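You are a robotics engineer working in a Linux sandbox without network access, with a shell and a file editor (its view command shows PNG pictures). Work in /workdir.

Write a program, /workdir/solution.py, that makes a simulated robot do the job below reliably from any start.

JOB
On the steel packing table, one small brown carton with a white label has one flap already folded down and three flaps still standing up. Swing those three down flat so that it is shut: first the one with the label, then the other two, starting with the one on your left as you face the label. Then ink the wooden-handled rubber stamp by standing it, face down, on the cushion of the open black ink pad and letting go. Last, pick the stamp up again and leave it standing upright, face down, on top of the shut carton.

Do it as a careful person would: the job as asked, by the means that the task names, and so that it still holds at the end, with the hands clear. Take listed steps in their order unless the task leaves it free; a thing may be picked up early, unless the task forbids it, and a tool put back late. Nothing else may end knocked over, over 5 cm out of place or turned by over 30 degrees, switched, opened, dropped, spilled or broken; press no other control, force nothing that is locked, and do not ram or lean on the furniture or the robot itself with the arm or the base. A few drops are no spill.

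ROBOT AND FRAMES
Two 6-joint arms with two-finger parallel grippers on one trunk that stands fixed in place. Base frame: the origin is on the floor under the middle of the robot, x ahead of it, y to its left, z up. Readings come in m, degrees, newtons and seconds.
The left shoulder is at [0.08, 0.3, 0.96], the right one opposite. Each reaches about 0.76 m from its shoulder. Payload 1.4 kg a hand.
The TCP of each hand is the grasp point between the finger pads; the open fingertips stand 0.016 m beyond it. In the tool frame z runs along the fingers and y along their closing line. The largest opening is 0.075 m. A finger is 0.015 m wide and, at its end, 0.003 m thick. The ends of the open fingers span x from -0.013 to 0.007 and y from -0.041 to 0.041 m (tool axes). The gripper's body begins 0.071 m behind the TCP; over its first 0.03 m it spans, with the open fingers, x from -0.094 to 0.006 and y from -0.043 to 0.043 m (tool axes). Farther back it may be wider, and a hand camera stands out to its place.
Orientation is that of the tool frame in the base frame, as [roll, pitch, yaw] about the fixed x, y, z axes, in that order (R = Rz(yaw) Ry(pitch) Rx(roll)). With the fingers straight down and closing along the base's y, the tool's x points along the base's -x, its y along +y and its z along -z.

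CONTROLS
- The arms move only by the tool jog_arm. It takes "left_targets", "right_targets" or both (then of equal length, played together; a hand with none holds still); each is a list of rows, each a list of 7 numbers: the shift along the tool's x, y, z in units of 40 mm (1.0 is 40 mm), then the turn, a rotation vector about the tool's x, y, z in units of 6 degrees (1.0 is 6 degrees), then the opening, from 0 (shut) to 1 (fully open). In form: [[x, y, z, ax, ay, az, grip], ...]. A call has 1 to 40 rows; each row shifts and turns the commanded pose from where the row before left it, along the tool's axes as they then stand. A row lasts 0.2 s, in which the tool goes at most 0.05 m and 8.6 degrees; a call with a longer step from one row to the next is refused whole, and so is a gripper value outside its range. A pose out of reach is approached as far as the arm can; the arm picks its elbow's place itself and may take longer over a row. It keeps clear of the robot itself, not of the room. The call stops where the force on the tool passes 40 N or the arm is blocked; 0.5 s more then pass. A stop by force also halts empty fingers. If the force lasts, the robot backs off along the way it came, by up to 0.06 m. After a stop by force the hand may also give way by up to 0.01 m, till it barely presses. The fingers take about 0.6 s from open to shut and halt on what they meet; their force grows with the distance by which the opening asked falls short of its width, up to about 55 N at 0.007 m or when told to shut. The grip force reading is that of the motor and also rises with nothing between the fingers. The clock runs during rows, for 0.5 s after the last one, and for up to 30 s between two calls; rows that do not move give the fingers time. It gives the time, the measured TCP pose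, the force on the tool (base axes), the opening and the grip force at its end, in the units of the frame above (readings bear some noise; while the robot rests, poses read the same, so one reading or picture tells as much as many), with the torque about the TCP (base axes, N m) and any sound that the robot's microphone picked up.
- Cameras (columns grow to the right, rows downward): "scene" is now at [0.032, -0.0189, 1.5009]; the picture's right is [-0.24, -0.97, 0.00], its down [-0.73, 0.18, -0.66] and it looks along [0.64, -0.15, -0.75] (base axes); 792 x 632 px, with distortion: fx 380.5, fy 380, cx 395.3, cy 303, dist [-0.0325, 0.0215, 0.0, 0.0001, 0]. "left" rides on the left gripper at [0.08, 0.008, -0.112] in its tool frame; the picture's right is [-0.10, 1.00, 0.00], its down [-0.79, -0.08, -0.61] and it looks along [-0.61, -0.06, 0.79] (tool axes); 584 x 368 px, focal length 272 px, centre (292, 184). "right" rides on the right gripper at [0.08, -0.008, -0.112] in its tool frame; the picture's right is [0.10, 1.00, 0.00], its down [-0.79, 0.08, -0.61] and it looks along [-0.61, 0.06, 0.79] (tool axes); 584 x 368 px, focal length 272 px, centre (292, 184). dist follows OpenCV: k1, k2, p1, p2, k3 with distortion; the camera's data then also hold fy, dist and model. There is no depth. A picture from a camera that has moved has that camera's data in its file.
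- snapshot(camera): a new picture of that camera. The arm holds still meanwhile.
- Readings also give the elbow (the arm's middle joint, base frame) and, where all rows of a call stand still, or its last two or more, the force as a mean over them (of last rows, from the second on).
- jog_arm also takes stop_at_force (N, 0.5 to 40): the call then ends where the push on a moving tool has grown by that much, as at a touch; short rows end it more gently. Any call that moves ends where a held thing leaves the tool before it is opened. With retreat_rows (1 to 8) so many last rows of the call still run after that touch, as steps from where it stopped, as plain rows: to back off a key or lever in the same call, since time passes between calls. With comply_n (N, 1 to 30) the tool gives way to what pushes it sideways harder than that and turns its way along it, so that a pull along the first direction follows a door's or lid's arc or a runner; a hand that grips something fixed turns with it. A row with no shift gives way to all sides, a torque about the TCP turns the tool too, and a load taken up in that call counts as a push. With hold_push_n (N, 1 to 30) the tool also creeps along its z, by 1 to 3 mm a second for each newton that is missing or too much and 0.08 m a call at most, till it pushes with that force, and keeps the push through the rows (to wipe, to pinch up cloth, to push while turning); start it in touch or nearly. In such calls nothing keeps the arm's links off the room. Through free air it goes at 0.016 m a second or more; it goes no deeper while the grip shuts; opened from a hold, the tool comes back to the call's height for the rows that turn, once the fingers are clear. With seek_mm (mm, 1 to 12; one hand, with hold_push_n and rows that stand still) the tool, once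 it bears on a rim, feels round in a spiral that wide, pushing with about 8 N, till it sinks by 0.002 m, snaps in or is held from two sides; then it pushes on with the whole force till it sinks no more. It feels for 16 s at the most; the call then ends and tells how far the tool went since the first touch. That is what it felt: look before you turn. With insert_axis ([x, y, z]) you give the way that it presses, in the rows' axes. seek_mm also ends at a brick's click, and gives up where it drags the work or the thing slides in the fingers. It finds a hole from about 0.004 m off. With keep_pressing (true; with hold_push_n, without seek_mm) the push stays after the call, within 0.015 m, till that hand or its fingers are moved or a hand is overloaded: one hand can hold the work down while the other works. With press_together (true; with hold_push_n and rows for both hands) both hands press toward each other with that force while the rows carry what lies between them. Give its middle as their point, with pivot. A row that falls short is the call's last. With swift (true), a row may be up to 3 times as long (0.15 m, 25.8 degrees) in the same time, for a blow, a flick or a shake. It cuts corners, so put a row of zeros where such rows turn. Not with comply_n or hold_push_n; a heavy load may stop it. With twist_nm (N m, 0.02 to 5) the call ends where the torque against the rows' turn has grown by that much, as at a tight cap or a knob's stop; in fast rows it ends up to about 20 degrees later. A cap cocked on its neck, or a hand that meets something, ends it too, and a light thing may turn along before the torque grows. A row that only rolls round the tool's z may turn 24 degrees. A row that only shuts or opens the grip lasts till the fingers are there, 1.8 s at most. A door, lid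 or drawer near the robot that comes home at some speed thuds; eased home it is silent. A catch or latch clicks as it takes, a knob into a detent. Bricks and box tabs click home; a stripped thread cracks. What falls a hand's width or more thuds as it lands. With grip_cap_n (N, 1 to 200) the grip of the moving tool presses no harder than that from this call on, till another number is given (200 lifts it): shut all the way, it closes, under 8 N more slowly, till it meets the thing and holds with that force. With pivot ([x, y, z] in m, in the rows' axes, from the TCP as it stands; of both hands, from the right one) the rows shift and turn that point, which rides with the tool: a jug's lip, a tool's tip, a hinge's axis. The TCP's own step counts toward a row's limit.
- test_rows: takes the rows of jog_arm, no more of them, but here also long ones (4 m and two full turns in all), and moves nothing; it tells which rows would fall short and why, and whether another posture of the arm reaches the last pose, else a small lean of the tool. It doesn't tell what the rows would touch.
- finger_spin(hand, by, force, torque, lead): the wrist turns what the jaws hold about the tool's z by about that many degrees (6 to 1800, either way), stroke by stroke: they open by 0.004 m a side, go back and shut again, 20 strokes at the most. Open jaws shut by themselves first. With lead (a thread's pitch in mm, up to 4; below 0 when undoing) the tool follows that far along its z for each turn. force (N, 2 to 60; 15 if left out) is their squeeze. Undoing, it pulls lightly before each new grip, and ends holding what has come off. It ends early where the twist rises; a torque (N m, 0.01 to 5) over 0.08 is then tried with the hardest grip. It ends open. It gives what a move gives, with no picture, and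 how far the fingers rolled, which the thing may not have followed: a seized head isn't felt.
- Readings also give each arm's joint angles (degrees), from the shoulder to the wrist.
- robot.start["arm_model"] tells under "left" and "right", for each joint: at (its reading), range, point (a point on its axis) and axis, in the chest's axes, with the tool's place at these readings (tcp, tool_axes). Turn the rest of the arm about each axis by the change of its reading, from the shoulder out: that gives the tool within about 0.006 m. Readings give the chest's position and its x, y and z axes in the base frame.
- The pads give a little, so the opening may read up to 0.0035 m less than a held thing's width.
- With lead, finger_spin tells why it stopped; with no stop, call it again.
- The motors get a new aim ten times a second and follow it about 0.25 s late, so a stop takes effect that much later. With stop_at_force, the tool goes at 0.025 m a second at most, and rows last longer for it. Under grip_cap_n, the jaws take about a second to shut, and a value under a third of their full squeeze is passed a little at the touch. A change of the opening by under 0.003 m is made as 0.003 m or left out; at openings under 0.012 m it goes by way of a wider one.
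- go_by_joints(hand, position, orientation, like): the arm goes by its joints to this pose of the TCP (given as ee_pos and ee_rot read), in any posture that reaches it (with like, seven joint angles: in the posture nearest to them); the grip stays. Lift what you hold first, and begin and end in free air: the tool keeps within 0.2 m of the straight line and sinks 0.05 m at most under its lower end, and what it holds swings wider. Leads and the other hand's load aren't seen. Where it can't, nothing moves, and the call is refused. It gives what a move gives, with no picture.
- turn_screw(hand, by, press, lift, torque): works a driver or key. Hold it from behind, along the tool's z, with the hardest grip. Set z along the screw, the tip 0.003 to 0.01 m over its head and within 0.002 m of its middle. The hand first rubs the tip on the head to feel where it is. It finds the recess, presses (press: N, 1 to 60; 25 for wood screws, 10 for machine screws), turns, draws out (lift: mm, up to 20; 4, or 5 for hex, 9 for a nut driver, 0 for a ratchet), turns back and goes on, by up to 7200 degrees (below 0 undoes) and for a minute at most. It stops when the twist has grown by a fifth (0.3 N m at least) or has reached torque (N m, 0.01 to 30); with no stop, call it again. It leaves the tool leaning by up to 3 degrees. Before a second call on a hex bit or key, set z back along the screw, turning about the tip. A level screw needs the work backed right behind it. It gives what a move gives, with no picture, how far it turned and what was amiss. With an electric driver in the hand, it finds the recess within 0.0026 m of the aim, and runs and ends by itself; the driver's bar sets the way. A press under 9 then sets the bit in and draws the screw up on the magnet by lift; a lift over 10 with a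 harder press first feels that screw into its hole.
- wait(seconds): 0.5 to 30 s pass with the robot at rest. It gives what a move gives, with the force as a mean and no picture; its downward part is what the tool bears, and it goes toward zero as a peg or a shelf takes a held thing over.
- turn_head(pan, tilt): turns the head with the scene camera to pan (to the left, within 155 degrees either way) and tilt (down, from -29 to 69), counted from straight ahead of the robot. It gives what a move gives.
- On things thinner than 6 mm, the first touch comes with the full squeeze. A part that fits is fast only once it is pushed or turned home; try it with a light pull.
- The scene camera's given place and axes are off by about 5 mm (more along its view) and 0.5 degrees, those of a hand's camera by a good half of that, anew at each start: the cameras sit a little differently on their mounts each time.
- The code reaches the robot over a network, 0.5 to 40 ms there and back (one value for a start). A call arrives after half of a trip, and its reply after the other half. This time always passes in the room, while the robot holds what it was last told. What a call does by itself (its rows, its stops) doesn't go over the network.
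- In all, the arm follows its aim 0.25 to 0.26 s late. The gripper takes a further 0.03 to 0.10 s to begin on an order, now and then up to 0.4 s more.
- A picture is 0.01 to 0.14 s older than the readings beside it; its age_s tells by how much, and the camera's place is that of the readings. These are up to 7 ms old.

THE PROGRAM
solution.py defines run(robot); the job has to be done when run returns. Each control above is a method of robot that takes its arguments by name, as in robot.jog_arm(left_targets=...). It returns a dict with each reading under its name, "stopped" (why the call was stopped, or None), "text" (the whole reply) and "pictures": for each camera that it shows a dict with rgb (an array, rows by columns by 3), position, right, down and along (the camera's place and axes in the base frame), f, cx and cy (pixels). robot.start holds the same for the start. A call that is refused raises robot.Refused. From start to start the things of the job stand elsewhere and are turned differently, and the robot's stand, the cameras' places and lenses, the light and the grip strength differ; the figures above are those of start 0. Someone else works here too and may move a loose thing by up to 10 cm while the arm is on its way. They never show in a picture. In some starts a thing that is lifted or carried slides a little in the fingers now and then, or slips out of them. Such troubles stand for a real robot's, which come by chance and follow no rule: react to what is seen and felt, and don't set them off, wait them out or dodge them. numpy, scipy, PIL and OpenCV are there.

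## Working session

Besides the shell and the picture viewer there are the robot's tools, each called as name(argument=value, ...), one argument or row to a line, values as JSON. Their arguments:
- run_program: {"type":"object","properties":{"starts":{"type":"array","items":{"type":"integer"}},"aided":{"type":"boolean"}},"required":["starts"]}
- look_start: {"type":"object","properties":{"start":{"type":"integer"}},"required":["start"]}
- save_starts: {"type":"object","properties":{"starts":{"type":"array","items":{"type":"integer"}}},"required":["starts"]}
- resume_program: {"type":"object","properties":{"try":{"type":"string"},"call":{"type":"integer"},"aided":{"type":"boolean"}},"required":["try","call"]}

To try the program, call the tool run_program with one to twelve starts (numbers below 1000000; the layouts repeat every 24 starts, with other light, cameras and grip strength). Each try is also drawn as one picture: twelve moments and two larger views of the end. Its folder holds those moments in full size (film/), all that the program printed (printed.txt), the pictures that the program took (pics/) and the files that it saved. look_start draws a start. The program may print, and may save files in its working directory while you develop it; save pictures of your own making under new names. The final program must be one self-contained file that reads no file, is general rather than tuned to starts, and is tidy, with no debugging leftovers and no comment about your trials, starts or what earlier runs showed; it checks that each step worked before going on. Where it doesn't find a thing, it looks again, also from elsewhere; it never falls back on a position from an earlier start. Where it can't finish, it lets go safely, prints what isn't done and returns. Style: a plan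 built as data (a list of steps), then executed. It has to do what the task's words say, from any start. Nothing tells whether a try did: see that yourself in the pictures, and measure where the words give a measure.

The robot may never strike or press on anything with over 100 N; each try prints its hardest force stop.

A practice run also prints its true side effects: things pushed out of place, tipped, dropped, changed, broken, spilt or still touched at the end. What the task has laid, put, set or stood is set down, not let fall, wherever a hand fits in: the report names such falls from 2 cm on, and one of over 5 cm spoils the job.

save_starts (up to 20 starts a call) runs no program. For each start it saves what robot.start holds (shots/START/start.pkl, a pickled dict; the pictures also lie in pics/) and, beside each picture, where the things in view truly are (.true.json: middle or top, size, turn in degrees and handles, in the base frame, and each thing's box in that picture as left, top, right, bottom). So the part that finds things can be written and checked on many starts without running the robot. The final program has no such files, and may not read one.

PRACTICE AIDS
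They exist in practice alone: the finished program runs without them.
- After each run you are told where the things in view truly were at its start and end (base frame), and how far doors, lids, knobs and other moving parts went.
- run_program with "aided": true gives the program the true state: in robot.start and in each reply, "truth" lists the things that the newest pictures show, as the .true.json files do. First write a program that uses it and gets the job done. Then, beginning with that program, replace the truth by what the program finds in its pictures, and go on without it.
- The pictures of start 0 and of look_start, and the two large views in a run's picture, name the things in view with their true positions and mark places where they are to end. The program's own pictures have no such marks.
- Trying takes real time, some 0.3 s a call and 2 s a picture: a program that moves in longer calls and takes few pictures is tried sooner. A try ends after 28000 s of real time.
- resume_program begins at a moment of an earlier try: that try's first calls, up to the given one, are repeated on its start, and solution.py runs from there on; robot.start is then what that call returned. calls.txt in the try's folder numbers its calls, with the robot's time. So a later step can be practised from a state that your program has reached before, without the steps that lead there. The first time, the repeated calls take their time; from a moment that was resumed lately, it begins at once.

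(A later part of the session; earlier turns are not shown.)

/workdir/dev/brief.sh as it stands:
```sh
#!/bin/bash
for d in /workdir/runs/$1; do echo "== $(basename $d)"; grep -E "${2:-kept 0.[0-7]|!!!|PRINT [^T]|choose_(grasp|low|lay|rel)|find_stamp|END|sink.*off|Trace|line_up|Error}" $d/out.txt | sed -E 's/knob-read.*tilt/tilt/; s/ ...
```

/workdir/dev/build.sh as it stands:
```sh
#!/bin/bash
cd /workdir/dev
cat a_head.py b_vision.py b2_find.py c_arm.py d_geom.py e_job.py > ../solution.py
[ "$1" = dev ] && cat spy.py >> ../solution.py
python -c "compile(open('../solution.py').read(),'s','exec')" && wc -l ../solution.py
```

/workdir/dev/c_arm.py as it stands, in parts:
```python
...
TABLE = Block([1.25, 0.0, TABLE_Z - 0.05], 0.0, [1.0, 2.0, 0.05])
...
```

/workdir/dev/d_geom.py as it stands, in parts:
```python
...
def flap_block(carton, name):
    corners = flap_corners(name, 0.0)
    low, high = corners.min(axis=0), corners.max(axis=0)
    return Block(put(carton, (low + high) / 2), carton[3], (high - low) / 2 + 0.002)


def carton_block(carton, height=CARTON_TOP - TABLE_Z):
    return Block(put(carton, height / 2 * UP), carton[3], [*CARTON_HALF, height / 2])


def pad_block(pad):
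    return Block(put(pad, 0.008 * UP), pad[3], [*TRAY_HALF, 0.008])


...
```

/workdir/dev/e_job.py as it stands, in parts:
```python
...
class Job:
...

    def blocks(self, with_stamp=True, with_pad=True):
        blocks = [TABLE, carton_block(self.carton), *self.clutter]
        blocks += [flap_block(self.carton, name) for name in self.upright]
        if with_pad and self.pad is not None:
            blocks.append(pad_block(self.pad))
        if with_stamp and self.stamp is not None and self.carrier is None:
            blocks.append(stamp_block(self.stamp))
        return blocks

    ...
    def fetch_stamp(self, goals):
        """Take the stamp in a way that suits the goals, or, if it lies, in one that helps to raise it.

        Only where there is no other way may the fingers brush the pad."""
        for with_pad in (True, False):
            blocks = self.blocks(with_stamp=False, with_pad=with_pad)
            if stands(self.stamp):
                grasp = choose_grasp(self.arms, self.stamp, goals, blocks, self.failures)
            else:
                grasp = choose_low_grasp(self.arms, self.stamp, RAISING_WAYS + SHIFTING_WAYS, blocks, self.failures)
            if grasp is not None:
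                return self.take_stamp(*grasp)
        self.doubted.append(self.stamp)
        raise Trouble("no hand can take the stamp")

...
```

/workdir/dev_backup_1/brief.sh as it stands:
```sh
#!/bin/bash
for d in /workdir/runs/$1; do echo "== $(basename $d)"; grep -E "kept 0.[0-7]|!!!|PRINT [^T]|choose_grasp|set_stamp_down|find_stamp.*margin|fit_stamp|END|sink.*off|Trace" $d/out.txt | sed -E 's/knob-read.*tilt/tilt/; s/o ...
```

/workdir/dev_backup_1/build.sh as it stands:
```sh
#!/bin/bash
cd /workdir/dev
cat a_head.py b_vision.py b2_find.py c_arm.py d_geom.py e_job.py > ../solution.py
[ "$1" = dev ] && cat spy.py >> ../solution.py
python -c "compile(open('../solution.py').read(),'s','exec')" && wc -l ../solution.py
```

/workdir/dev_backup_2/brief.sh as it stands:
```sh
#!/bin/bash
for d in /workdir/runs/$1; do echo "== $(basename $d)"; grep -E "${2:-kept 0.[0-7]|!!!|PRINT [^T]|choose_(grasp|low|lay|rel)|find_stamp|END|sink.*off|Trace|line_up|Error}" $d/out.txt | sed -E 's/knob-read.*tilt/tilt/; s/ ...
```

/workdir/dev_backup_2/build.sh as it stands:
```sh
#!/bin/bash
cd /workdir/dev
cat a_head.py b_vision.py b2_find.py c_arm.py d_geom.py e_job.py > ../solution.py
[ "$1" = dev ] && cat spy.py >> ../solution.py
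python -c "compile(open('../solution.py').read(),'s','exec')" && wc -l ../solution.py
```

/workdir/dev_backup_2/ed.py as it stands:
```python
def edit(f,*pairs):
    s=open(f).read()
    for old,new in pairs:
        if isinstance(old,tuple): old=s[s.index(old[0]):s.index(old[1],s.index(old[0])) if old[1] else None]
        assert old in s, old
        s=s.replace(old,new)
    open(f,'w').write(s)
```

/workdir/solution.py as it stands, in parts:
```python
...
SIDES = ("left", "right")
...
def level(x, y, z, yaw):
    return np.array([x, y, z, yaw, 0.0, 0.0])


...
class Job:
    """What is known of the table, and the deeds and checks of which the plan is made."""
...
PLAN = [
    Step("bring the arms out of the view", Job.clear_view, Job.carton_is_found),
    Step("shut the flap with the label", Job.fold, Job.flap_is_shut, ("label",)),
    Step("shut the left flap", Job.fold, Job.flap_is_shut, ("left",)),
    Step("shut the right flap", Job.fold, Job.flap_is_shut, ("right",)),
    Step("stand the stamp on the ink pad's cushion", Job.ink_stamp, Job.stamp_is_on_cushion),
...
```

run_program(
  starts=[5,8,14,19],
  aided=true,
)

```text
start 5: the program ran to its end; ended at 2444 s after 270 calls; force stops 0; side effects: stamp tipped; stamp was dropped, not set down; rubber stamp was let fall 9 cm into its place; picture: runs/022_start5/film.png
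truly, at the start (base frame, m): printed parcel carton front flap middle [0.468, 0.062, 1.048], turned to -1.7 degrees (shut 90.0, open -10.0); printed parcel carton left flap middle [0.562, 0.154, 1.049], turned to -0.0 degrees (shut 90.0, open -10.0); printed parcel carton right flap middle [0.57, -0.023, 1.049], turned to -1.0 degrees (shut 90.0, open -10.0); rubber stamp middle [0.517, 0.368, 0.839], turned -112.0 degrees; ink pad top [0.716, 0.373, 0.814], turned 109.0 degrees; printed parcel carton middle [0.566, 0.066, 0.901], turned -88.0 degrees; snack catalogue middle [0.454, 0.531, 0.802], turned -85.0 degrees; snack catalogue middle [0.454, 0.534, 0.807], turned -87.0 degrees; snack catalogue middle [0.454, 0.537, 0.811], turned -88.0 degrees; ink pad middle [0.682, 0.361, 0.808], turned 109.0 degrees; printed parcel carton back flap middle [0.613, 0.068, 0.999], turned to 90.0 degrees (shut 90.0, open -10.0); long parcel carton left flap middle [0.532, -0.614, 1.049], turned to 1.4 degrees (shut 90.0, open -10.0); long parcel carton middle [0.539, -0.701, 0.901], turned -85.0 degrees
truly, at the end (base frame, m): printed parcel carton front flap middle [0.519, 0.064, 0.996], turned to 93.3 degrees (shut 90.0, open -10.0); printed parcel carton left flap middle [0.565, 0.107, 1.002], turned to 90.2 degrees (shut 90.0, open -10.0); printed parcel carton right flap middle [0.568, 0.025, 1.003], turned to 88.2 degrees (shut 90.0, open -10.0); rubber stamp middle [0.551, 0.486, 0.819], turned -169.0 degrees; ink pad top [0.716, 0.373, 0.814], turned 109.0 degrees; printed parcel carton middle [0.566, 0.066, 0.901], turned -88.0 degrees; long parcel carton front flap middle [0.429, -0.71, 1.047], turned to -10.0 degrees (shut 90.0, open -10.0); snack catalogue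 middle [0.454, 0.537, 0.811], turned -88.0 degrees; snack catalogue middle [0.454, 0.534, 0.807], turned -87.0 degrees; snack catalogue middle [0.454, 0.531, 0.802], turned -85.0 degrees; long parcel carton left flap middle [0.532, -0.614, 1.049], turned to 1.4 degrees (shut 90.0, open -10.0); long parcel carton middle [0.539, -0.701, 0.901], turned -85.0 degrees; long parcel carton right flap middle [0.547, -0.789, 1.049], turned to 0.0 degrees (shut 90.0, open -10.0); chocolate bar middle [0.48, 0.79, 0.807], turned 0.0 degrees
truly, parts that move: printed parcel carton front flap turns from 90 (shut) to -10 (open) degrees: -1.7 at the start, -1.7 to 93.3 on the way, 93.3 at the end; printed parcel carton left flap turns from 90 (shut) to -10 (open) degrees: -0 at the start, -0 to 90.2 on the way, 90.2 at the end; printed parcel carton right flap turns from 90 (shut) to -10 (open) degrees: -1 at the start, -1 to 88.2 on the way, 88.2 at the end; printed parcel carton back flap turns from 90 (shut) to -10 (open) degrees: 90 at the start, 90 to 90.2 on the way, 90.2 at the end; long parcel carton left flap turns from 90 (shut) to -10 (open) degrees: 1.4 at the start, 1.4 to 1.4 on the way, 1.4 at the end; long parcel carton front flap turns from 90 (shut) to -10 (open) degrees: -10 at the start, -10 to -10 on the way, -10 at the end; long parcel carton right flap turns from 90 (shut) to -10 (open) degrees: 0 at the start, 0 to 0 on the way, 0 at the end; rice cracker case front flap turns from 90 (shut) to -10 (open) degrees: 97.2 at the start, 97.2 to 97.2 on the way, 97.2 at the end
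stand the stamp on the ink pad's cushion: dev drop
stand the stamp on the ink pad's cushion: not yet done
stand the stamp on the ink pad's cushion: no hand can take the stamp
stand the stamp on the ink pad's cushion: not yet done
stand the stamp on the ink pad's cushion: no hand can take the stamp
stand the stamp on the ink pad's cushion: not yet done
stand the stamp on the ink pad's cushion: the stamp is not where it was seen
stand the stamp on the ink pad's cushion: not yet done
stand the stamp on the ink pad's cushion: no hand can take the stamp
stand the stamp on the ink pad's cushion: not yet done
stand the stamp on the ink pad's cushion: the stamp is not where it was seen
stand the stamp on the ink pad's cushion: not yet done
stand the stamp on the ink pad's cushion: the stamp seems to have moved
stand the stamp on the ink pad's cushion: not yet done
stand the stamp on the ink pad's cushion: the stamp is not where it was seen
stand the stamp on the ink pad's cushion: the stamp is not to be seen
stand the stamp on the ink pad's cushion: not yet done
stand the stamp on the ink pad's cushion: the stamp is not to be seen
stand the stamp on the ink pad's cushion: the stamp is not to be seen
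stand the stamp on the ink pad's cushion: not yet done
stand the stamp on the ink pad's cushion: the stamp is not to be seen
stand the stamp on the ink pad's cushion: the stamp is not to be seen
stand the stamp on the ink pad's cushion: not yet done
Not done: stand the stamp on the ink pad's cushion; stand the stamp on the carton

start 8: the program ran to its end; ended at 405 s after 186 calls; force stops 0; side effects: none; picture: runs/022_start8/film.png
truly, at the start (base frame, m): printed parcel carton front flap middle [0.518, 0.02, 1.048], turned to -1.7 degrees (shut 90.0, open -10.0); printed parcel carton left flap middle [0.612, 0.112, 1.049], turned to -0.0 degrees (shut 90.0, open -10.0); printed parcel carton right flap middle [0.62, -0.065, 1.049], turned to -1.0 degrees (shut 90.0, open -10.0); rubber stamp middle [0.533, 0.32, 0.839], turned 53.0 degrees; ink pad top [0.755, 0.303, 0.814], turned -110.0 degrees; printed parcel carton middle [0.616, 0.024, 0.901], turned -88.0 degrees; snack catalogue middle [0.504, 0.488, 0.802], turned -85.0 degrees; snack catalogue middle [0.504, 0.491, 0.807], turned -87.0 degrees; snack catalogue middle [0.504, 0.494, 0.811], turned -88.0 degrees; ink pad middle [0.789, 0.291, 0.808], turned -110.0 degrees; printed parcel carton back flap middle [0.663, 0.026, 0.999], turned to 90.0 degrees (shut 90.0, open -10.0); long parcel carton left flap middle [0.582, -0.664, 1.049], turned to 1.4 degrees (shut 90.0, open -10.0)
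truly, at the end (base frame, m): printed parcel carton front flap middle [0.569, 0.022, 0.997], turned to 91.9 degrees (shut 90.0, open -10.0); printed parcel carton left flap middle [0.614, 0.065, 1.002], turned to 90.2 degrees (shut 90.0, open -10.0); printed parcel carton right flap middle [0.618, -0.017, 1.003], turned to 88.2 degrees (shut 90.0, open -10.0); rubber stamp middle [0.601, 0.065, 1.042], turned 48.0 degrees; ink pad top [0.755, 0.303, 0.814], turned -110.0 degrees; printed parcel carton middle [0.616, 0.024, 0.901], turned -88.0 degrees; long parcel carton front flap middle [0.479, -0.76, 1.047], turned to -10.0 degrees (shut 90.0, open -10.0); snack catalogue middle [0.504, 0.494, 0.811], turned -88.0 degrees; snack catalogue middle [0.504, 0.491, 0.807], turned -87.0 degrees; snack catalogue middle [0.504, 0.488, 0.802], turned -85.0 degrees; long parcel carton left flap middle [0.582, -0.664, 1.049], turned to 1.4 degrees (shut 90.0, open -10.0); chocolate bar middle [0.53, 0.74, 0.807], turned 0.0 degrees
truly, parts that move: printed parcel carton front flap turns from 90 (shut) to -10 (open) degrees: -1.7 at the start, -1.7 to 91.9 on the way, 91.9 at the end; printed parcel carton left flap turns from 90 (shut) to -10 (open) degrees: -0 at the start, -0 to 90.2 on the way, 90.2 at the end; printed parcel carton right flap turns from 90 (shut) to -10 (open) degrees: -1 at the start, -1 to 88.2 on the way, 88.2 at the end; printed parcel carton back flap turns from 90 (shut) to -10 (open) degrees: 90 at the start, 90 to 90.2 on the way, 90.2 at the end; long parcel carton left flap turns from 90 (shut) to -10 (open) degrees: 1.4 at the start, 1.4 to 1.4 on the way, 1.4 at the end; long parcel carton front flap turns from 90 (shut) to -10 (open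) degrees: -10 at the start, -10 to -10 on the way, -10 at the end; rice cracker case front flap turns from 90 (shut) to -10 (open) degrees: 97.2 at the start, 97.2 to 97.2 on the way, 97.2 at the end; half packed parcel carton left flap turns from 90 (shut) to -10 (open) degrees: -6.2 at the start, -6.2 to -6.2 on the way, -6.2 at the end
stand the stamp on the ink pad's cushion: dev drop
stand the stamp on the ink pad's cushion: not yet done
The carton is shut and the inked stamp stands on it.

start 14: the program ran to its end; ended at 520 s after 220 calls; force stops 0; side effects: none; picture: runs/022_start14/film.png
truly, at the start (base frame, m): printed parcel carton front flap middle [0.418, -0.205, 1.048], turned to -1.7 degrees (shut 90.0, open -10.0); printed parcel carton left flap middle [0.512, -0.113, 1.049], turned to -0.0 degrees (shut 90.0, open -10.0); printed parcel carton right flap middle [0.52, -0.29, 1.049], turned to -1.0 degrees (shut 90.0, open -10.0); rubber stamp middle [0.389, -0.056, 0.839], turned -140.0 degrees; ink pad top [0.564, 0.044, 0.814], turned -90.0 degrees; printed parcel carton middle [0.516, -0.201, 0.901], turned -88.0 degrees; snack catalogue middle [0.404, 0.269, 0.811], turned -88.0 degrees; snack catalogue middle [0.404, 0.266, 0.807], turned -87.0 degrees; snack catalogue middle [0.404, 0.263, 0.802], turned -85.0 degrees; can of sweet red beans middle [0.558, -0.199, 0.861], turned -90.0 degrees; long parcel carton left flap middle [0.482, -0.614, 1.049], turned to 1.4 degrees (shut 90.0, open -10.0); printed parcel carton back flap middle [0.563, -0.199, 0.999], turned to 90.0 degrees (shut 90.0, open -10.0); long parcel carton middle [0.489, -0.701, 0.901], turned -85.0 degrees; ink pad middle [0.6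, 0.044, 0.808], turned -90.0 degrees; long parcel carton front flap middle [0.379, -0.71, 1.047], turned to -10.0 degrees (shut 90.0, open -10.0); long parcel carton back flap middle [0.598, -0.692, 1.048], turned to -7.0 degrees (shut 90.0, open -10.0)
truly, at the end (base frame, m): printed parcel carton front flap middle [0.469, -0.203, 0.996], turned to 92.7 degrees (shut 90.0, open -10.0); printed parcel carton left flap middle [0.514, -0.16, 1.002], turned to 90.2 degrees (shut 90.0, open -10.0); printed parcel carton right flap middle [0.518, -0.242, 1.003], turned to 88.2 degrees (shut 90.0, open -10.0); rubber stamp middle [0.515, -0.161, 1.042], turned 73.0 degrees; ink pad top [0.564, 0.044, 0.814], turned -90.0 degrees; printed parcel carton middle [0.516, -0.201, 0.901], turned -88.0 degrees; long parcel carton front flap middle [0.379, -0.71, 1.047], turned to -10.0 degrees (shut 90.0, open -10.0); long parcel carton left flap middle [0.482, -0.614, 1.049], turned to 1.4 degrees (shut 90.0, open -10.0); long parcel carton middle [0.489, -0.701, 0.901], turned -85.0 degrees; snack catalogue middle [0.404, 0.269, 0.811], turned -88.0 degrees; snack catalogue middle [0.404, 0.266, 0.807], turned -87.0 degrees; snack catalogue middle [0.404, 0.263, 0.802], turned -85.0 degrees; chocolate bar middle [0.43, 0.79, 0.807], turned 0.0 degrees; long parcel carton back flap middle [0.598, -0.692, 1.048], turned to -7.0 degrees (shut 90.0, open -10.0)
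truly, parts that move: printed parcel carton front flap turns from 90 (shut) to -10 (open) degrees: -1.7 at the start, -1.7 to 92.7 on the way, 92.7 at the end; printed parcel carton left flap turns from 90 (shut) to -10 (open) degrees: -0 at the start, -0 to 90.2 on the way, 90.2 at the end; printed parcel carton right flap turns from 90 (shut) to -10 (open) degrees: -1 at the start, -1 to 88.2 on the way, 88.2 at the end; long parcel carton left flap turns from 90 (shut) to -10 (open) degrees: 1.4 at the start, 1.4 to 1.4 on the way, 1.4 at the end; printed parcel carton back flap turns from 90 (shut) to -10 (open) degrees: 90 at the start, 90 to 90.2 on the way, 90.2 at the end; long parcel carton front flap turns from 90 (shut) to -10 (open) degrees: -10 at the start, -10 to -10 on the way, -10 at the end; long parcel carton back flap turns from 90 (shut) to -10 (open) degrees: -7 at the start, -7 to -7 on the way, -7 at the end; long parcel carton right flap turns from 90 (shut) to -10 (open) degrees: 0 at the start, 0 to 0 on the way, 0 at the end
stand the stamp on the ink pad's cushion: dev drop
stand the stamp on the ink pad's cushion: not yet done
stand the stamp on the ink pad's cushion: not yet done
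The carton is shut and the inked stamp stands on it.

start 19: the program ran to its end; ended at 405 s after 178 calls; force stops 0; side effects: none; picture: runs/022_start19/film.png
truly, at the start (base frame, m): printed parcel carton front flap middle [0.474, -0.141, 1.048], turned to -1.7 degrees (shut 90.0, open -10.0); printed parcel carton left flap middle [0.566, -0.046, 1.049], turned to 0.0 degrees (shut 90.0, open -10.0); printed parcel carton right flap middle [0.578, -0.224, 1.049], turned to -1.0 degrees (shut 90.0, open -10.0); rubber stamp middle [0.532, 0.147, 0.839], turned -92.0 degrees; ink pad top [0.712, 0.206, 0.814], turned -168.0 degrees; printed parcel carton middle [0.572, -0.134, 0.901], turned -86.0 degrees; snack catalogue middle [0.454, 0.334, 0.811], turned -88.0 degrees; snack catalogue middle [0.454, 0.331, 0.807], turned -87.0 degrees; snack catalogue middle [0.454, 0.328, 0.802], turned -85.0 degrees; printed parcel carton back flap middle [0.619, -0.131, 0.999], turned to 90.0 degrees (shut 90.0, open -10.0); ink pad middle [0.719, 0.171, 0.808], turned -168.0 degrees; long parcel carton left flap middle [0.532, -0.664, 1.049], turned to 1.4 degrees (shut 90.0, open -10.0)
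truly, at the end (base frame, m): printed parcel carton front flap middle [0.525, -0.138, 0.998], turned to 91.4 degrees (shut 90.0, open -10.0); printed parcel carton left flap middle [0.57, -0.094, 1.002], turned to 90.2 degrees (shut 90.0, open -10.0); printed parcel carton right flap middle [0.575, -0.175, 1.004], turned to 88.1 degrees (shut 90.0, open -10.0); rubber stamp middle [0.569, -0.085, 1.042], turned 167.0 degrees; ink pad top [0.712, 0.206, 0.814], turned -168.0 degrees; printed parcel carton middle [0.572, -0.134, 0.901], turned -86.0 degrees; long parcel carton front flap middle [0.429, -0.76, 1.047], turned to -10.0 degrees (shut 90.0, open -10.0); long parcel carton left flap middle [0.532, -0.664, 1.049], turned to 1.4 degrees (shut 90.0, open -10.0); snack catalogue middle [0.454, 0.334, 0.811], turned -88.0 degrees; snack catalogue middle [0.454, 0.331, 0.807], turned -87.0 degrees; snack catalogue middle [0.454, 0.328, 0.802], turned -85.0 degrees; chocolate bar middle [0.48, 0.74, 0.807], turned 0.0 degrees; long parcel carton middle [0.539, -0.751, 0.901], turned -85.0 degrees
truly, parts that move: printed parcel carton front flap turns from 90 (shut) to -10 (open) degrees: -1.7 at the start, -1.7 to 91.4 on the way, 91.4 at the end; printed parcel carton left flap turns from 90 (shut) to -10 (open) degrees: 0 at the start, 0 to 90.2 on the way, 90.2 at the end; printed parcel carton right flap turns from 90 (shut) to -10 (open) degrees: -1 at the start, -1 to 88.2 on the way, 88.1 at the end; printed parcel carton back flap turns from 90 (shut) to -10 (open) degrees: 90 at the start, 90 to 90.3 on the way, 90.3 at the end; long parcel carton left flap turns from 90 (shut) to -10 (open) degrees: 1.4 at the start, 1.4 to 1.4 on the way, 1.4 at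 the end; long parcel carton front flap turns from 90 (shut) to -10 (open) degrees: -10 at the start, -10 to -10 on the way, -10 at the end; rice cracker case front flap turns from 90 (shut) to -10 (open) degrees: 97.2 at the start, 97.2 to 97.2 on the way, 97.2 at the end; half packed parcel carton front flap turns from 90 (shut) to -10 (open) degrees: -2.2 at the start, -2.2 to -2.2 on the way, -2.2 at the end
stand the stamp on the ink pad's cushion: dev drop
stand the stamp on the ink pad's cushion: not yet done
The carton is shut and the inked stamp stands on it.
```

```bash
cd /workdir/dev; ./brief.sh '022_start5' | cut -c1-200 | head -70
```

```text
== 022_start5
[75] F stands [67. 0. 0.] mid [0.528 0.362 0.839] err [11 -6 0] true yaw -112.0 tilt 0 n=12 0.72 L0.52 0.46 L0.44 0.39 0.35
[75] grasp left skew -15 tilt 60
[89] line_up offset [ 12 -7 -12] miss [ 0 2 -2]
[93] release [0.729 0.367 0.867] skew 25 tilt 60 lean 60 twist 76 knob [-7 0 -6]
PRINT stand the stamp on the ink pad's cushion: dev drop
[98] F LIES [192. 0. 90.] mid [0.562 0.48 0.816] err [11 -6 -3] true yaw -169.0 tilt 99 n=16 L0.65 0.40 L0.38 L0.38 L0.37 L0.35 margin -127 
PRINT stand the stamp on the ink pad's cushion: not yet done
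[99] F LIES [191. 0. 90.] mid [0.562 0.48 0.816] err [11 -6 -3] true yaw -169.0 tilt 99 n=5 L0.65 L0.65 L0.42 0.40 0.29 margin -124 
[99] low_grasp NONE
[99] low_grasp NONE
PRINT stand the stamp on the ink pad's cushion: no hand can take the stamp
[100] F LIES [192. 0. 90.] mid [0.562 0.48 0.816] err [11 -6 -3] true yaw -169.0 tilt 99 n=17 L0.64 L0.64 L0.64 L0.64 0.40 0.40 margin -124 
PRINT stand the stamp on the ink pad's cushion: not yet done
[101] F LIES [191. 0. 90.] mid [0.562 0.48 0.816] err [11 -6 -3] true yaw -169.0 tilt 99 n=17 L0.66 L0.64 L0.64 L0.64 0.40 0.40 margin -124 
[101] low_grasp NONE
[101] low_grasp NONE
PRINT stand the stamp on the ink pad's cushion: no hand can take the stamp
[102] F LIES [62. 0. 90.] mid [0.572 0.466 0.816] err [ 21 -20 -3] true yaw -169.0 tilt 99 n=17 L0.64 L0.64 L0.64 L0.49 L0.41 0.40 margin -144 
PRINT stand the stamp on the ink pad's cushion: not yet done
[103] F LIES [62. 0. 90.] mid [0.571 0.466 0.816] err [ 20 -20 -3] true yaw -169.0 tilt 99 n=16 L0.64 L0.64 L0.52 L0.44 0.40 0.40 margin -145 
[103] low_grasp left skew -49 tilt 30
PRINT stand the stamp on the ink pad's cushion: the stamp is not where it was seen
[111] F LIES [191. 0. 90.] mid [0.562 0.48 0.816] err [11 -6 -3] true yaw -169.0 tilt 99 n=16 L0.64 L0.64 L0.49 L0.44 0.40 0.40 margin -124 
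PRINT stand the stamp on the ink pad's cushion: not yet done
[112] F LIES [191. 0. 90.] mid [0.562 0.48 0.816] err [11 -6 -3] true yaw -169.0 tilt 99 n=17 L0.64 L0.64 L0.64 0.41 0.41 L0.40 margin -124 
[112] low_grasp NONE
[112] low_grasp NONE
PRINT stand the stamp on the ink pad's cushion: no hand can take the stamp
[113] F NONE n=17 L0.65 L0.64 L0.64 0.41 0.41 L0.41
[115] F stands [97. 0. 0.] mid [0.523 0.468 0.839] err [-28 -18 20] true yaw -169.0 tilt 99 n=23 L0.66 L0.66 L0.66 0.51 0.51 0.44
PRINT stand the stamp on the ink pad's cushion: not yet done
[117] F NONE n=17 L0.67 L0.67 L0.51 0.44 0.44 0.44
[119] F NONE n=23 L0.67 L0.67 0.48 0.44 0.44 0.44
[121] F NONE n=23 L0.66 L0.66 L0.65 L0.65 L0.49 0.48
[123] F stands [98. 0. 0.] mid [0.526 0.466 0.839] err [-25 -20 20] true yaw -169.0 tilt 99 n=23 L0.67 L0.66 L0.65 0.52 0.52 0.52
[123] grasp left skew -15 tilt 55
PRINT stand the stamp on the ink pad's cushion: the stamp is not where it was seen
[132] F NONE n=17 L0.66 L0.66 L0.64 L0.50 0.44 0.44
[134] F NONE n=23 L0.68 L0.68 0.49 0.49 0.49 0.43
[136] F NONE n=22 L0.66 L0.66 L0.66 L0.66 0.48 0.48
[138] F NONE n=23 L0.68 L0.67 0.53 0.52 0.52 L0.46
[141] F NONE n=23 L0.60 L0.60 0.40 0.36 L0.36 L0.35
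[144] F LIES [297. 0. 90.] mid [0.56 0.45 0.816] err [ 9 -36 -3] true yaw -169.0 tilt 99 n=23 L0.61 L0.61 L0.54 L0.54 L0.44 L0.44 margin -119 
PRINT stand the stamp on the ink pad's cushion: not yet done
[146] F NONE n=23 L0.67 L0.67 0.50 L0.50 L0.39 0.39
[148] F NONE n=23 L0.68 L0.67 0.50 0.43 L0.42 0.40
[150] F NONE n=23 L0.64 L0.64 L0.63 L0.63 0.48 L0.48
[152] F NONE n=22 L0.67 L0.67 0.51 L0.51 0.44 L0.42
[155] F NONE n=23 L0.60 L0.60 L0.60 0.35 0.35 0.35
[158] F LIES [296. 0. 90.] mid [0.558 0.453 0.816] err [ 7 -33 -3] true yaw -169.0 tilt 99 n=23 L0.58 L0.58 L0.54 L0.54 L0.54 L0.48 margin -122 
[158] low_grasp left skew 8 tilt 50
PRINT stand the stamp on the ink pad's cushion: the stamp seems to have moved
[167] F NONE n=23 L0.66 L0.66 0.52 L0.42 L0.40 L0.38
[169] F NONE n=23 L0.68 L0.68 0.49 0.43 L0.42 0.40
[171] F NONE n=23 L0.65 L0.65 L0.63 0.48 0.44 L0.43
[173] F NONE n=22 L0.67 L0.67 L0.67 0.52 0.46 L0.41
[176] F NONE n=23 L0.61 L0.60 L0.37 0.36 0.36 0.35
[179] F LIES [296. 0. 90.] mid [0.56 0.453 0.816] err [ 9 -33 -3] true yaw -169.0 tilt 99 n=23 L0.55 L0.55 L0.55 L0.55 L0.55 L0.44 margin -121 
PRINT stand the stamp on the ink pad's cushion: not yet done
[181] F NONE n=17 L0.65 L0.64 L0.43 L0.40 0.40 L0.40
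[183] F NONE n=23 L0.66 L0.66 0.50 L0.43 0.43 L0.39
[185] F NONE n=23 L0.66 L0.66 L0.65 L0.65 L0.49 0.47
[187] F NONE n=23 L0.68 L0.68 L0.68 0.53 0.44 L0.40
[190] F NONE n=23 L0.61 L0.61 L0.39 0.37 0.33 0.33
[193] F LIES [296. 0. 90.] mid [0.56 0.452 0.816] err [ 9 -34 -3] true yaw -169.0 tilt 99 n=23 L0.56 L0.53 L0.53 L0.53 L0.53 L0.51 margin -121 
[193] low_grasp left skew 9 tilt 30
PRINT stand the stamp on the ink pad's cushion: the stamp is not where it was seen
[202] F NONE n=17 L0.65 L0.64 L0.42 0.41 L0.40 L0.40
[204] F NONE n=23 L0.67 0.50 0.43 L0.42 L0.42 L0.42
```

View /workdir/runs/022_start5/film.png

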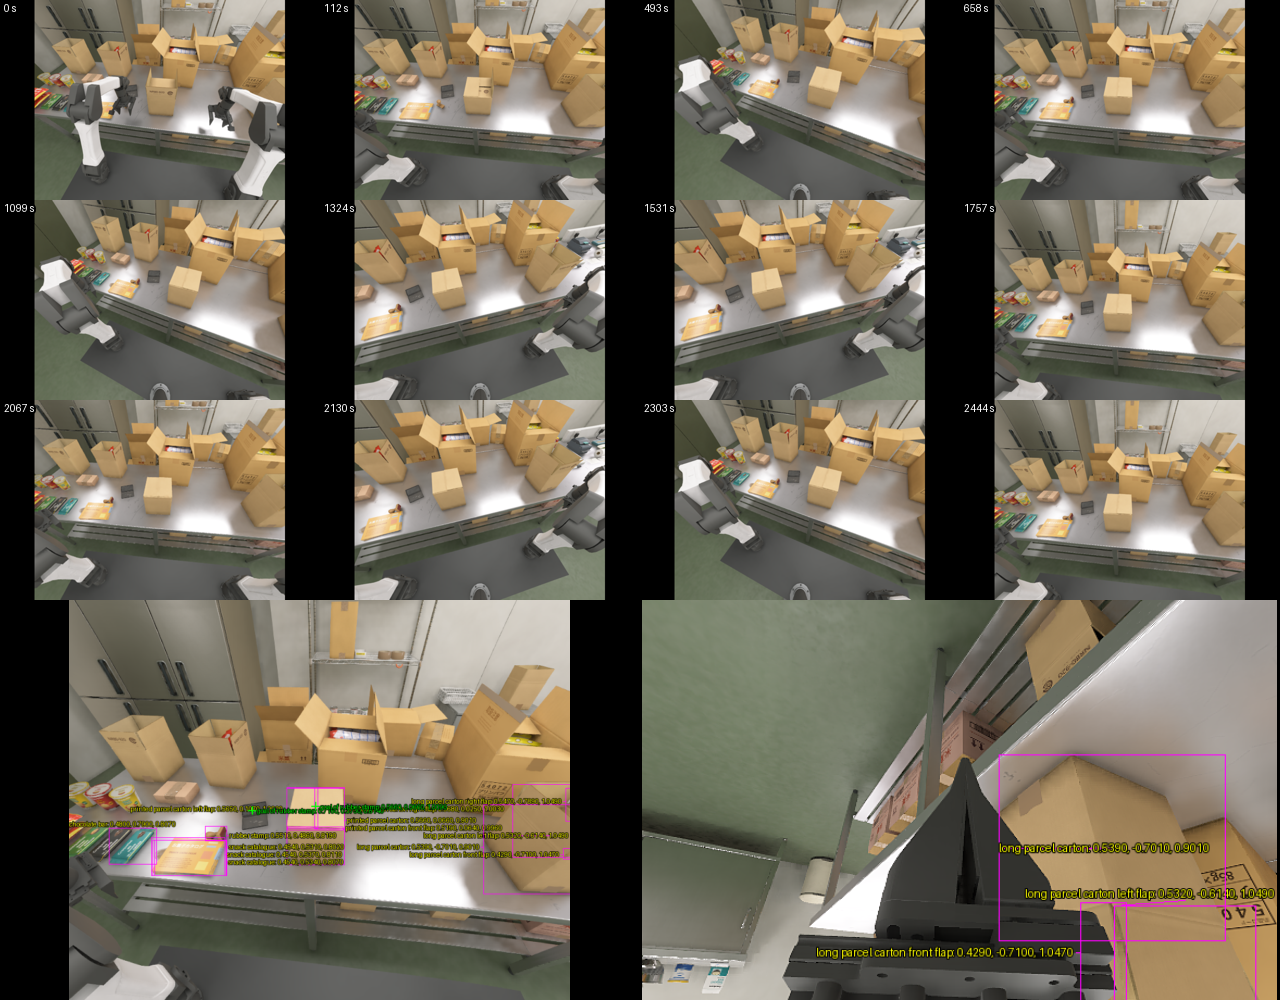

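```bash
cd /workdir/dev; cat > /tmp/e1.py <<'EOF'
import sys; sys.path.insert(0,'/workdir/dev')
from ed import edit
edit('e_job.py',
('''    def blocks(self, with_stamp=True, with_pad=True):
        blocks = [TABLE, carton_block(self.carton), *self.clutter]
        blocks += [flap_block(self.carton, name) for name in self.upright]
        if with_pad and self.pad is not None:
            blocks.append(pad_block(self.pad))''','''    def blocks(self, with_stamp=True, with_flat_things=True):
        blocks = [TABLE, carton_block(self.carton)] + [flap_block(self.carton, name) for name in self.upright]
        if with_flat_things and self.pad is not None:
            blocks += [pad_block(self.pad), *self.clutter]'''),
('''        Only where there is no other way may the fingers brush the pad."""
        for with_pad in (True, False):
            blocks = self.blocks(with_stamp=False, with_pad=with_pad)''','''        Only where there is no other way may the fingers brush a flat thing beside it."""
        for with_flat_things in (True, False):
            blocks = self.blocks(False, with_flat_things)'''))
EOF
python /tmp/e1.py; cat common.py | head -80
```

```text
import pickle, json, time, glob, sys
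from mont import montage
exec(open('a_head.py').read()); exec(open('b_vision.py').read()); exec(open('b2_find.py').read()); exec(open('c_arm.py').read()); exec(open('d_geom.py').read())
def logs(pattern='../runs/00[45]_start*/log.pkl'):
    for f in sorted(glob.glob(pattern)):
        for e in pickle.load(open(f,'rb')):
            yield f.split('/')[-2], e
def tr_carton(T):
    b=T['printed parcel carton']; return level(*b['centre'][:2],0.8,(b['yaw']+90)*DEG)
def tr_stamp(T):
    t=T['rubber stamp']; return level(*t['centre'][:2],t['centre'][2]-0.039,t['yaw']*DEG)
def tr_pad(T):
    if 'ink pad/top' in T: t=T['ink pad/top']; return level(*t['top'][:2],0.8,t['yaw']*DEG)
    t=T['ink pad']; y=t['yaw']*DEG; c=np.array(t['centre'])-0.036*heading(y+np.pi/2); return level(*c[:2],0.8,y)
def tr_flaps(T): return [T["printed parcel carton %s flap" % n]["now"] for n in ("front", "left", "right", "back")]
def shots():
    for d in sorted(glob.glob('../shots/*'),key=lambda d:int(d.split('/')[-1])):
        st=pickle.load(open(d+'/start.pkl','rb')); T={}
        for c in ['scene','left','right']:
            for t in json.load(open(f'{d}/pics/000_{c}.true.json'))['things']: T[t['name']+('/top' if 'top' in t else '')]=t
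        yield int(d.split('/')[-1]), st, T
def draw(pic,items,centre,half,zoom):
    v=View(pic); c=np.round(v.project(np.array(centre))).astype(int)
    im=cv2.copyMakeBorder(pic['rgb'],400,400,400,400,cv2.BORDER_CONSTANT)[c[1]-half+400:c[1]+half+400,c[0]-half+400:c[0]+half+400]
    im=cv2.resize(im,None,fx=zoom,fy=zoom,interpolation=cv2.INTER_CUBIC)
    for place,shape,*lines in items:
        p,n=v.outline(place,shape,120,*lines)
        for q in (v.project(put(place,p))-c+half+0.5)*zoom-0.5: cv2.circle(im,(int(round(q[0])),int(round(q[1]))),1,(0,255,0),-1)
    return im
def hand_place(r,s): return np.r_[r[s+'_ee_pos'],np.array(r[s+'_ee_rot'])[::-1]*DEG]
_cal={}
def calib(run,side):
    k=(int(run.split('start')[1]),side)
    if k not in _cal:
        S=pickle.load(open('../shots/%d/start.pkl'%k[0],'rb')); v=View(S['pictures'][side]); h=hand_place(S,side)
        p,m=v.fit(h,[.004,.004,.004,0,0,0],hand_shape(0.075)[:4],black_edge,(5,3,2,1.3),tries=1)
        _cal[k]=axes_of(h).T@(h[:3]-p[:3]); print('   calib',k,round(m,2),(_cal[k]*1000).round(1))
    return _cal[k]
def hand_view(run,e):
    v=View(e['pic']); s=e['cam']; h=hand_place(e['read'],s)
    v.place+=axes_of(h)@calib(run,s); return v.without(h,hand_shape(e['read'][s+'_grip_width'])),h
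def overlay(pic,v,items):
    im=pic['rgb'].copy()
    for place,shape,*lines in items:
        p,n=v.outline(place,shape,300,*lines)
        for q in v.project(put(place,p)): cv2.circle(im,(int(round(q[0])),int(round(q[1]))),1,(0,255,0),-1)
    return im
class FakeRobot:
    def __init__(self,S): self.start=S
def arms_for(run,read):
    S=pickle.load(open('../shots/%d/start.pkl'%(int(run.split('start')[1])%24),'rb'))
    A=make_arms(S)
    for a in A: a.note(read)
    return A
def scene_view(run,e):
    v=View(e['pic']); A=arms_for(run,e['read'])
    for a in A: v=v.without(a.place,hand_shape(a.opening),a.balls())
    return v,A

def make_arms(S):
    keep=Arm.view_of; Arm.view_of=lambda *a:None
    A=[Arm(FakeRobot(S),s) for s in SIDES]; Arm.view_of=keep
    return A

def logs2(pattern):
    for f in sorted(glob.glob('../runs/'+pattern+'/log.pkl')):
        for e in pickle.load(open(f,'rb')):
            e['pic']['rgb']=cv2.imdecode(e.pop('jpg'),1)
            yield f.split('/')[-2], e
def state_arms(run,e):
    A=arms_for(run,e['read'])
    for a,s in zip(A,e['state']['arms']):
        a.offset=s['offset']; a.aim=s['aim']; a.camera_shift=s['shift']; a.camera_match=1; a.note(e['read'])
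    return A
def view2(run,e):
    A=state_arms(run,e)
    if e['cam']=='scene':
        v=View(e['pic'])
        for a in A: v=v.without(a.place,hand_shape(a.opening),a.balls())
        return v,A
```

```bash
cd /workdir/dev; ./build.sh dev; cat >> ../solution.py <<'EOF'
PLAN[:] = PLAN[:1] + PLAN[4:]
_init = Job.__init__
def _w(self, r):
    _init(self, r); self.upright = []; self.unshut = []; self.carton = level(0.57, 0.06, 0.8, 0.03); self.stamp = level(0.56, 0.45, 0.8, 0.0)
Job.__init__ = _w
EOF
sed -n 92,104p ../runs/022_start5/calls.txt | cut -c1-150
```

```text
1642 ../solution.py
92 216.1 s jog_arm
93 217.2 s jog_arm
94 218.8 s jog_arm
95 220.0 s jog_arm
96 225.0 s jog_arm
97 229.2 s jog_arm
98 229.2 s snapshot
99 259.2 s snapshot
100 272.4 s snapshot
101 302.5 s snapshot
102 332.5 s snapshot
103 362.5 s snapshot
104 396.0 s jog_arm
```

resume_program(
  try="022_start5",
  call=97,
  aided=true,
)

```text
start 5: the program crashed; ended at 229 s after 0 calls; force stops 0; side effects: stamp tipped; stamp was dropped, not set down; rubber stamp was let fall 9 cm into its place; picture: runs/023_start5/film.png
truly, at the start (base frame, m): printed parcel carton front flap middle [0.468, 0.062, 1.048], turned to -1.7 degrees (shut 90.0, open -10.0); printed parcel carton left flap middle [0.562, 0.154, 1.049], turned to -0.0 degrees (shut 90.0, open -10.0); printed parcel carton right flap middle [0.57, -0.023, 1.049], turned to -1.0 degrees (shut 90.0, open -10.0); rubber stamp middle [0.517, 0.368, 0.839], turned -112.0 degrees; ink pad top [0.716, 0.373, 0.814], turned 109.0 degrees; printed parcel carton middle [0.566, 0.066, 0.901], turned -88.0 degrees; snack catalogue middle [0.454, 0.531, 0.802], turned -85.0 degrees; snack catalogue middle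 [0.454, 0.534, 0.807], turned -87.0 degrees; snack catalogue middle [0.454, 0.537, 0.811], turned -88.0 degrees; ink pad middle [0.682, 0.361, 0.808], turned 109.0 degrees; printed parcel carton back flap middle [0.613, 0.068, 0.999], turned to 90.0 degrees (shut 90.0, open -10.0); long parcel carton left flap middle [0.532, -0.614, 1.049], turned to 1.4 degrees (shut 90.0, open -10.0); long parcel carton middle [0.539, -0.701, 0.901], turned -85.0 degrees
truly, at the end (base frame, m): printed parcel carton front flap middle [0.519, 0.064, 0.996], turned to 93.3 degrees (shut 90.0, open -10.0); printed parcel carton left flap middle [0.565, 0.107, 1.002], turned to 90.2 degrees (shut 90.0, open -10.0); printed parcel carton right flap middle [0.568, 0.025, 1.003], turned to 88.2 degrees (shut 90.0, open -10.0); rubber stamp middle [0.551, 0.486, 0.819], turned -169.0 degrees; ink pad top [0.716, 0.373, 0.814], turned 109.0 degrees; printed parcel carton middle [0.566, 0.066, 0.901], turned -88.0 degrees; long parcel carton front flap middle [0.429, -0.71, 1.047], turned to -10.0 degrees (shut 90.0, open -10.0); snack catalogue middle [0.454, 0.537, 0.811], turned -88.0 degrees; snack catalogue middle [0.454, 0.534, 0.807], turned -87.0 degrees; snack catalogue middle [0.454, 0.531, 0.802], turned -85.0 degrees; long parcel carton left flap middle [0.532, -0.614, 1.049], turned to 1.4 degrees (shut 90.0, open -10.0); long parcel carton middle [0.539, -0.701, 0.901], turned -85.0 degrees; chocolate bar middle [0.48, 0.79, 0.807], turned 0.0 degrees; long parcel carton right flap middle [0.547, -0.789, 1.049], turned to 0.0 degrees (shut 90.0, open -10.0)
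truly, parts that move: printed parcel carton front flap turns from 90 (shut) to -10 (open) degrees: -1.7 at the start, -1.7 to 93.3 on the way, 93.3 at the end; printed parcel carton left flap turns from 90 (shut) to -10 (open) degrees: -0 at the start, -0 to 90.2 on the way, 90.2 at the end; printed parcel carton right flap turns from 90 (shut) to -10 (open) degrees: -1 at the start, -1 to 88.2 on the way, 88.2 at the end; printed parcel carton back flap turns from 90 (shut) to -10 (open) degrees: 90 at the start, 90 to 90.2 on the way, 90.2 at the end; long parcel carton left flap turns from 90 (shut) to -10 (open) degrees: 1.4 at the start, 1.4 to 1.4 on the way, 1.4 at the end; rice cracker case front flap turns from 90 (shut) to -10 (open) degrees: 97.2 at the start, 97.2 to 97.2 on the way, 97.2 at the end; half packed parcel carton left flap turns from 90 (shut) to -10 (open) degrees: -6.2 at the start, -6.2 to -6.2 on the way, -6.2 at the end; half packed parcel carton front flap turns from 90 (shut) to -10 (open) degrees: -2.2 at the start, -2.2 to -2.2 on the way, -2.2 at the end
Traceback (most recent call last):
  File "solution.py", line 1638, in run
    try: real_run(J["spy"])
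         ~~~~~~~~^^^^^^^^^^
  File "solution.py", line 1507, in run
    job = Job(robot)
  File "solution.py", line 1636, in w
    def w(self, r): init(self, r); J["job"] = self
                    ~~~~^^^^^^^^^
  File "solution.py", line 1646, in _w
    _init(self, r); self.upright = []; self.unshut = []; self.carton = level(0.57, 0.06, 0.8, 0.03); self.stamp = level(0.56, 0.45, 0.8, 0.0)
    ~~~~~^^^^^^^^^
  File "solution.py", line 1112, in __init__
    self.arms = [Arm(robot, side) for side in SIDES]
                 ~~~^^^^^^^^^^^^^
  File "solution.py", line 691, in __init__
    self.view_of(start["pictures"][side])
                 ~~~~~~~~~~~~~~~~~^^^^^^
KeyError: 'left'
```

```bash
cd /workdir/dev; ./build.sh dev; cat > resume_tail.py <<'EOF'
PLAN[:] = PLAN[:1] + PLAN[4:]
_init = Job.__init__
def _w(self, r):
    r.start.setdefault("pictures", {})
    for side in SIDES: r.start["pictures"][side] = r.r.snapshot(camera=side)["pictures"][side]
    _init(self, r); self.upright = []; self.unshut = []; self.carton = level(0.57, 0.06, 0.8, 0.03); self.stamp = level(0.56, 0.45, 0.8, 0.0)
Job.__init__ = _w
ATTEMPTS = 5
EOF
cat resume_tail.py >> ../solution.py
```

```text
1642 ../solution.py
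```

resume_program(
  try="022_start5",
  call=97,
  aided=true,
)

```text
start 5: the program ran to its end; ended at 423 s after 96 calls; force stops 0; side effects: stamp is still touched; picture: runs/024_start5/film.png
truly, at the start (base frame, m): printed parcel carton front flap middle [0.468, 0.062, 1.048], turned to -1.7 degrees (shut 90.0, open -10.0); printed parcel carton left flap middle [0.562, 0.154, 1.049], turned to -0.0 degrees (shut 90.0, open -10.0); printed parcel carton right flap middle [0.57, -0.023, 1.049], turned to -1.0 degrees (shut 90.0, open -10.0); rubber stamp middle [0.517, 0.368, 0.839], turned -112.0 degrees; ink pad top [0.716, 0.373, 0.814], turned 109.0 degrees; printed parcel carton middle [0.566, 0.066, 0.901], turned -88.0 degrees; snack catalogue middle [0.454, 0.531, 0.802], turned -85.0 degrees; snack catalogue middle [0.454, 0.534, 0.807], turned -87.0 degrees; snack catalogue middle [0.454, 0.537, 0.811], turned -88.0 degrees; ink pad middle [0.682, 0.361, 0.808], turned 109.0 degrees; printed parcel carton back flap middle [0.613, 0.068, 0.999], turned to 90.0 degrees (shut 90.0, open -10.0); long parcel carton left flap middle [0.532, -0.614, 1.049], turned to 1.4 degrees (shut 90.0, open -10.0); long parcel carton middle [0.539, -0.701, 0.901], turned -85.0 degrees
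truly, at the end (base frame, m): printed parcel carton front flap middle [0.519, 0.064, 0.996], turned to 93.3 degrees (shut 90.0, open -10.0); printed parcel carton left flap middle [0.565, 0.107, 1.002], turned to 90.2 degrees (shut 90.0, open -10.0); printed parcel carton right flap middle [0.568, 0.025, 1.003], turned to 88.2 degrees (shut 90.0, open -10.0); rubber stamp middle [0.436, 0.334, 0.899], turned 1.0 degrees; ink pad top [0.716, 0.373, 0.814], turned 109.0 degrees; printed parcel carton middle [0.566, 0.066, 0.901], turned -88.0 degrees; snack catalogue middle [0.42, 0.522, 0.802], turned -95.0 degrees; snack catalogue middle [0.419, 0.524, 0.807], turned -97.0 degrees; snack catalogue middle [0.419, 0.528, 0.811], turned -98.0 degrees; long parcel carton front flap middle [0.429, -0.71, 1.047], turned to -10.0 degrees (shut 90.0, open -10.0); ink pad middle [0.682, 0.361, 0.808], turned 109.0 degrees; long parcel carton left flap middle [0.532, -0.614, 1.049], turned to 1.4 degrees (shut 90.0, open -10.0); long parcel carton middle [0.539, -0.701, 0.901], turned -85.0 degrees; long parcel carton right flap middle [0.547, -0.789, 1.049], turned to 0.0 degrees (shut 90.0, open -10.0)
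truly, parts that move: printed parcel carton front flap turns from 90 (shut) to -10 (open) degrees: -1.7 at the start, -1.7 to 93.3 on the way, 93.3 at the end; printed parcel carton left flap turns from 90 (shut) to -10 (open) degrees: -0 at the start, -0 to 90.2 on the way, 90.2 at the end; printed parcel carton right flap turns from 90 (shut) to -10 (open) degrees: -1 at the start, -1 to 88.2 on the way, 88.2 at the end; printed parcel carton back flap turns from 90 (shut) to -10 (open) degrees: 90 at the start, 90 to 90 on the way, 90 at the end; long parcel carton left flap turns from 90 (shut) to -10 (open) degrees: 1.4 at the start, 1.4 to 1.4 on the way, 1.4 at the end; long parcel carton front flap turns from 90 (shut) to -10 (open) degrees: -10 at the start, -10 to -10 on the way, -10 at the end; long parcel carton right flap turns from 90 (shut) to -10 (open) degrees: 0 at the start, 0 to 0 on the way, 0 at the end; half packed parcel carton left flap turns from 90 (shut) to -10 (open) degrees: -6.2 at the start, -6.2 to -6.2 on the way, -6.2 at the end
stand the stamp on the ink pad's cushion: the stamp seems to have moved
stand the stamp on the ink pad's cushion: not yet done
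stand the stamp on the ink pad's cushion: the fingers do not get round the knob
stand the stamp on the ink pad's cushion: not yet done
stand the stamp on the ink pad's cushion: the stamp found nothing to rest on
stand the stamp on the ink pad's cushion: the left arm has no clear way
stand the stamp on the ink pad's cushion: not yet done
stand the stamp on the ink pad's cushion: the left arm has no clear way
stand the stamp on the ink pad's cushion: the left arm has no clear way
stand the stamp on the ink pad's cushion: not yet done
stand the stamp on the ink pad's cushion: the left arm has no clear way
stand the stamp on the ink pad's cushion: the left arm has no clear way
stand the stamp on the ink pad's cushion: not yet done
let go of the stamp: the left arm has no clear way
let go of the stamp: the left arm has no clear way
let go of the stamp: not yet done
let go of the stamp: the left arm has no clear way
let go of the stamp: the left arm has no clear way
let go of the stamp: not yet done
let go of the stamp: the left arm has no clear way
let go of the stamp: the left arm has no clear way
let go of the stamp: not yet done
let go of the stamp: the left arm has no clear way
let go of the stamp: the left arm has no clear way
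let go of the stamp: not yet done
let go of the stamp: the left arm has no clear way
let go of the stamp: the left arm has no clear way
let go of the stamp: not yet done
Not done: stand the stamp on the ink pad's cushion; stand the stamp on the carton
```

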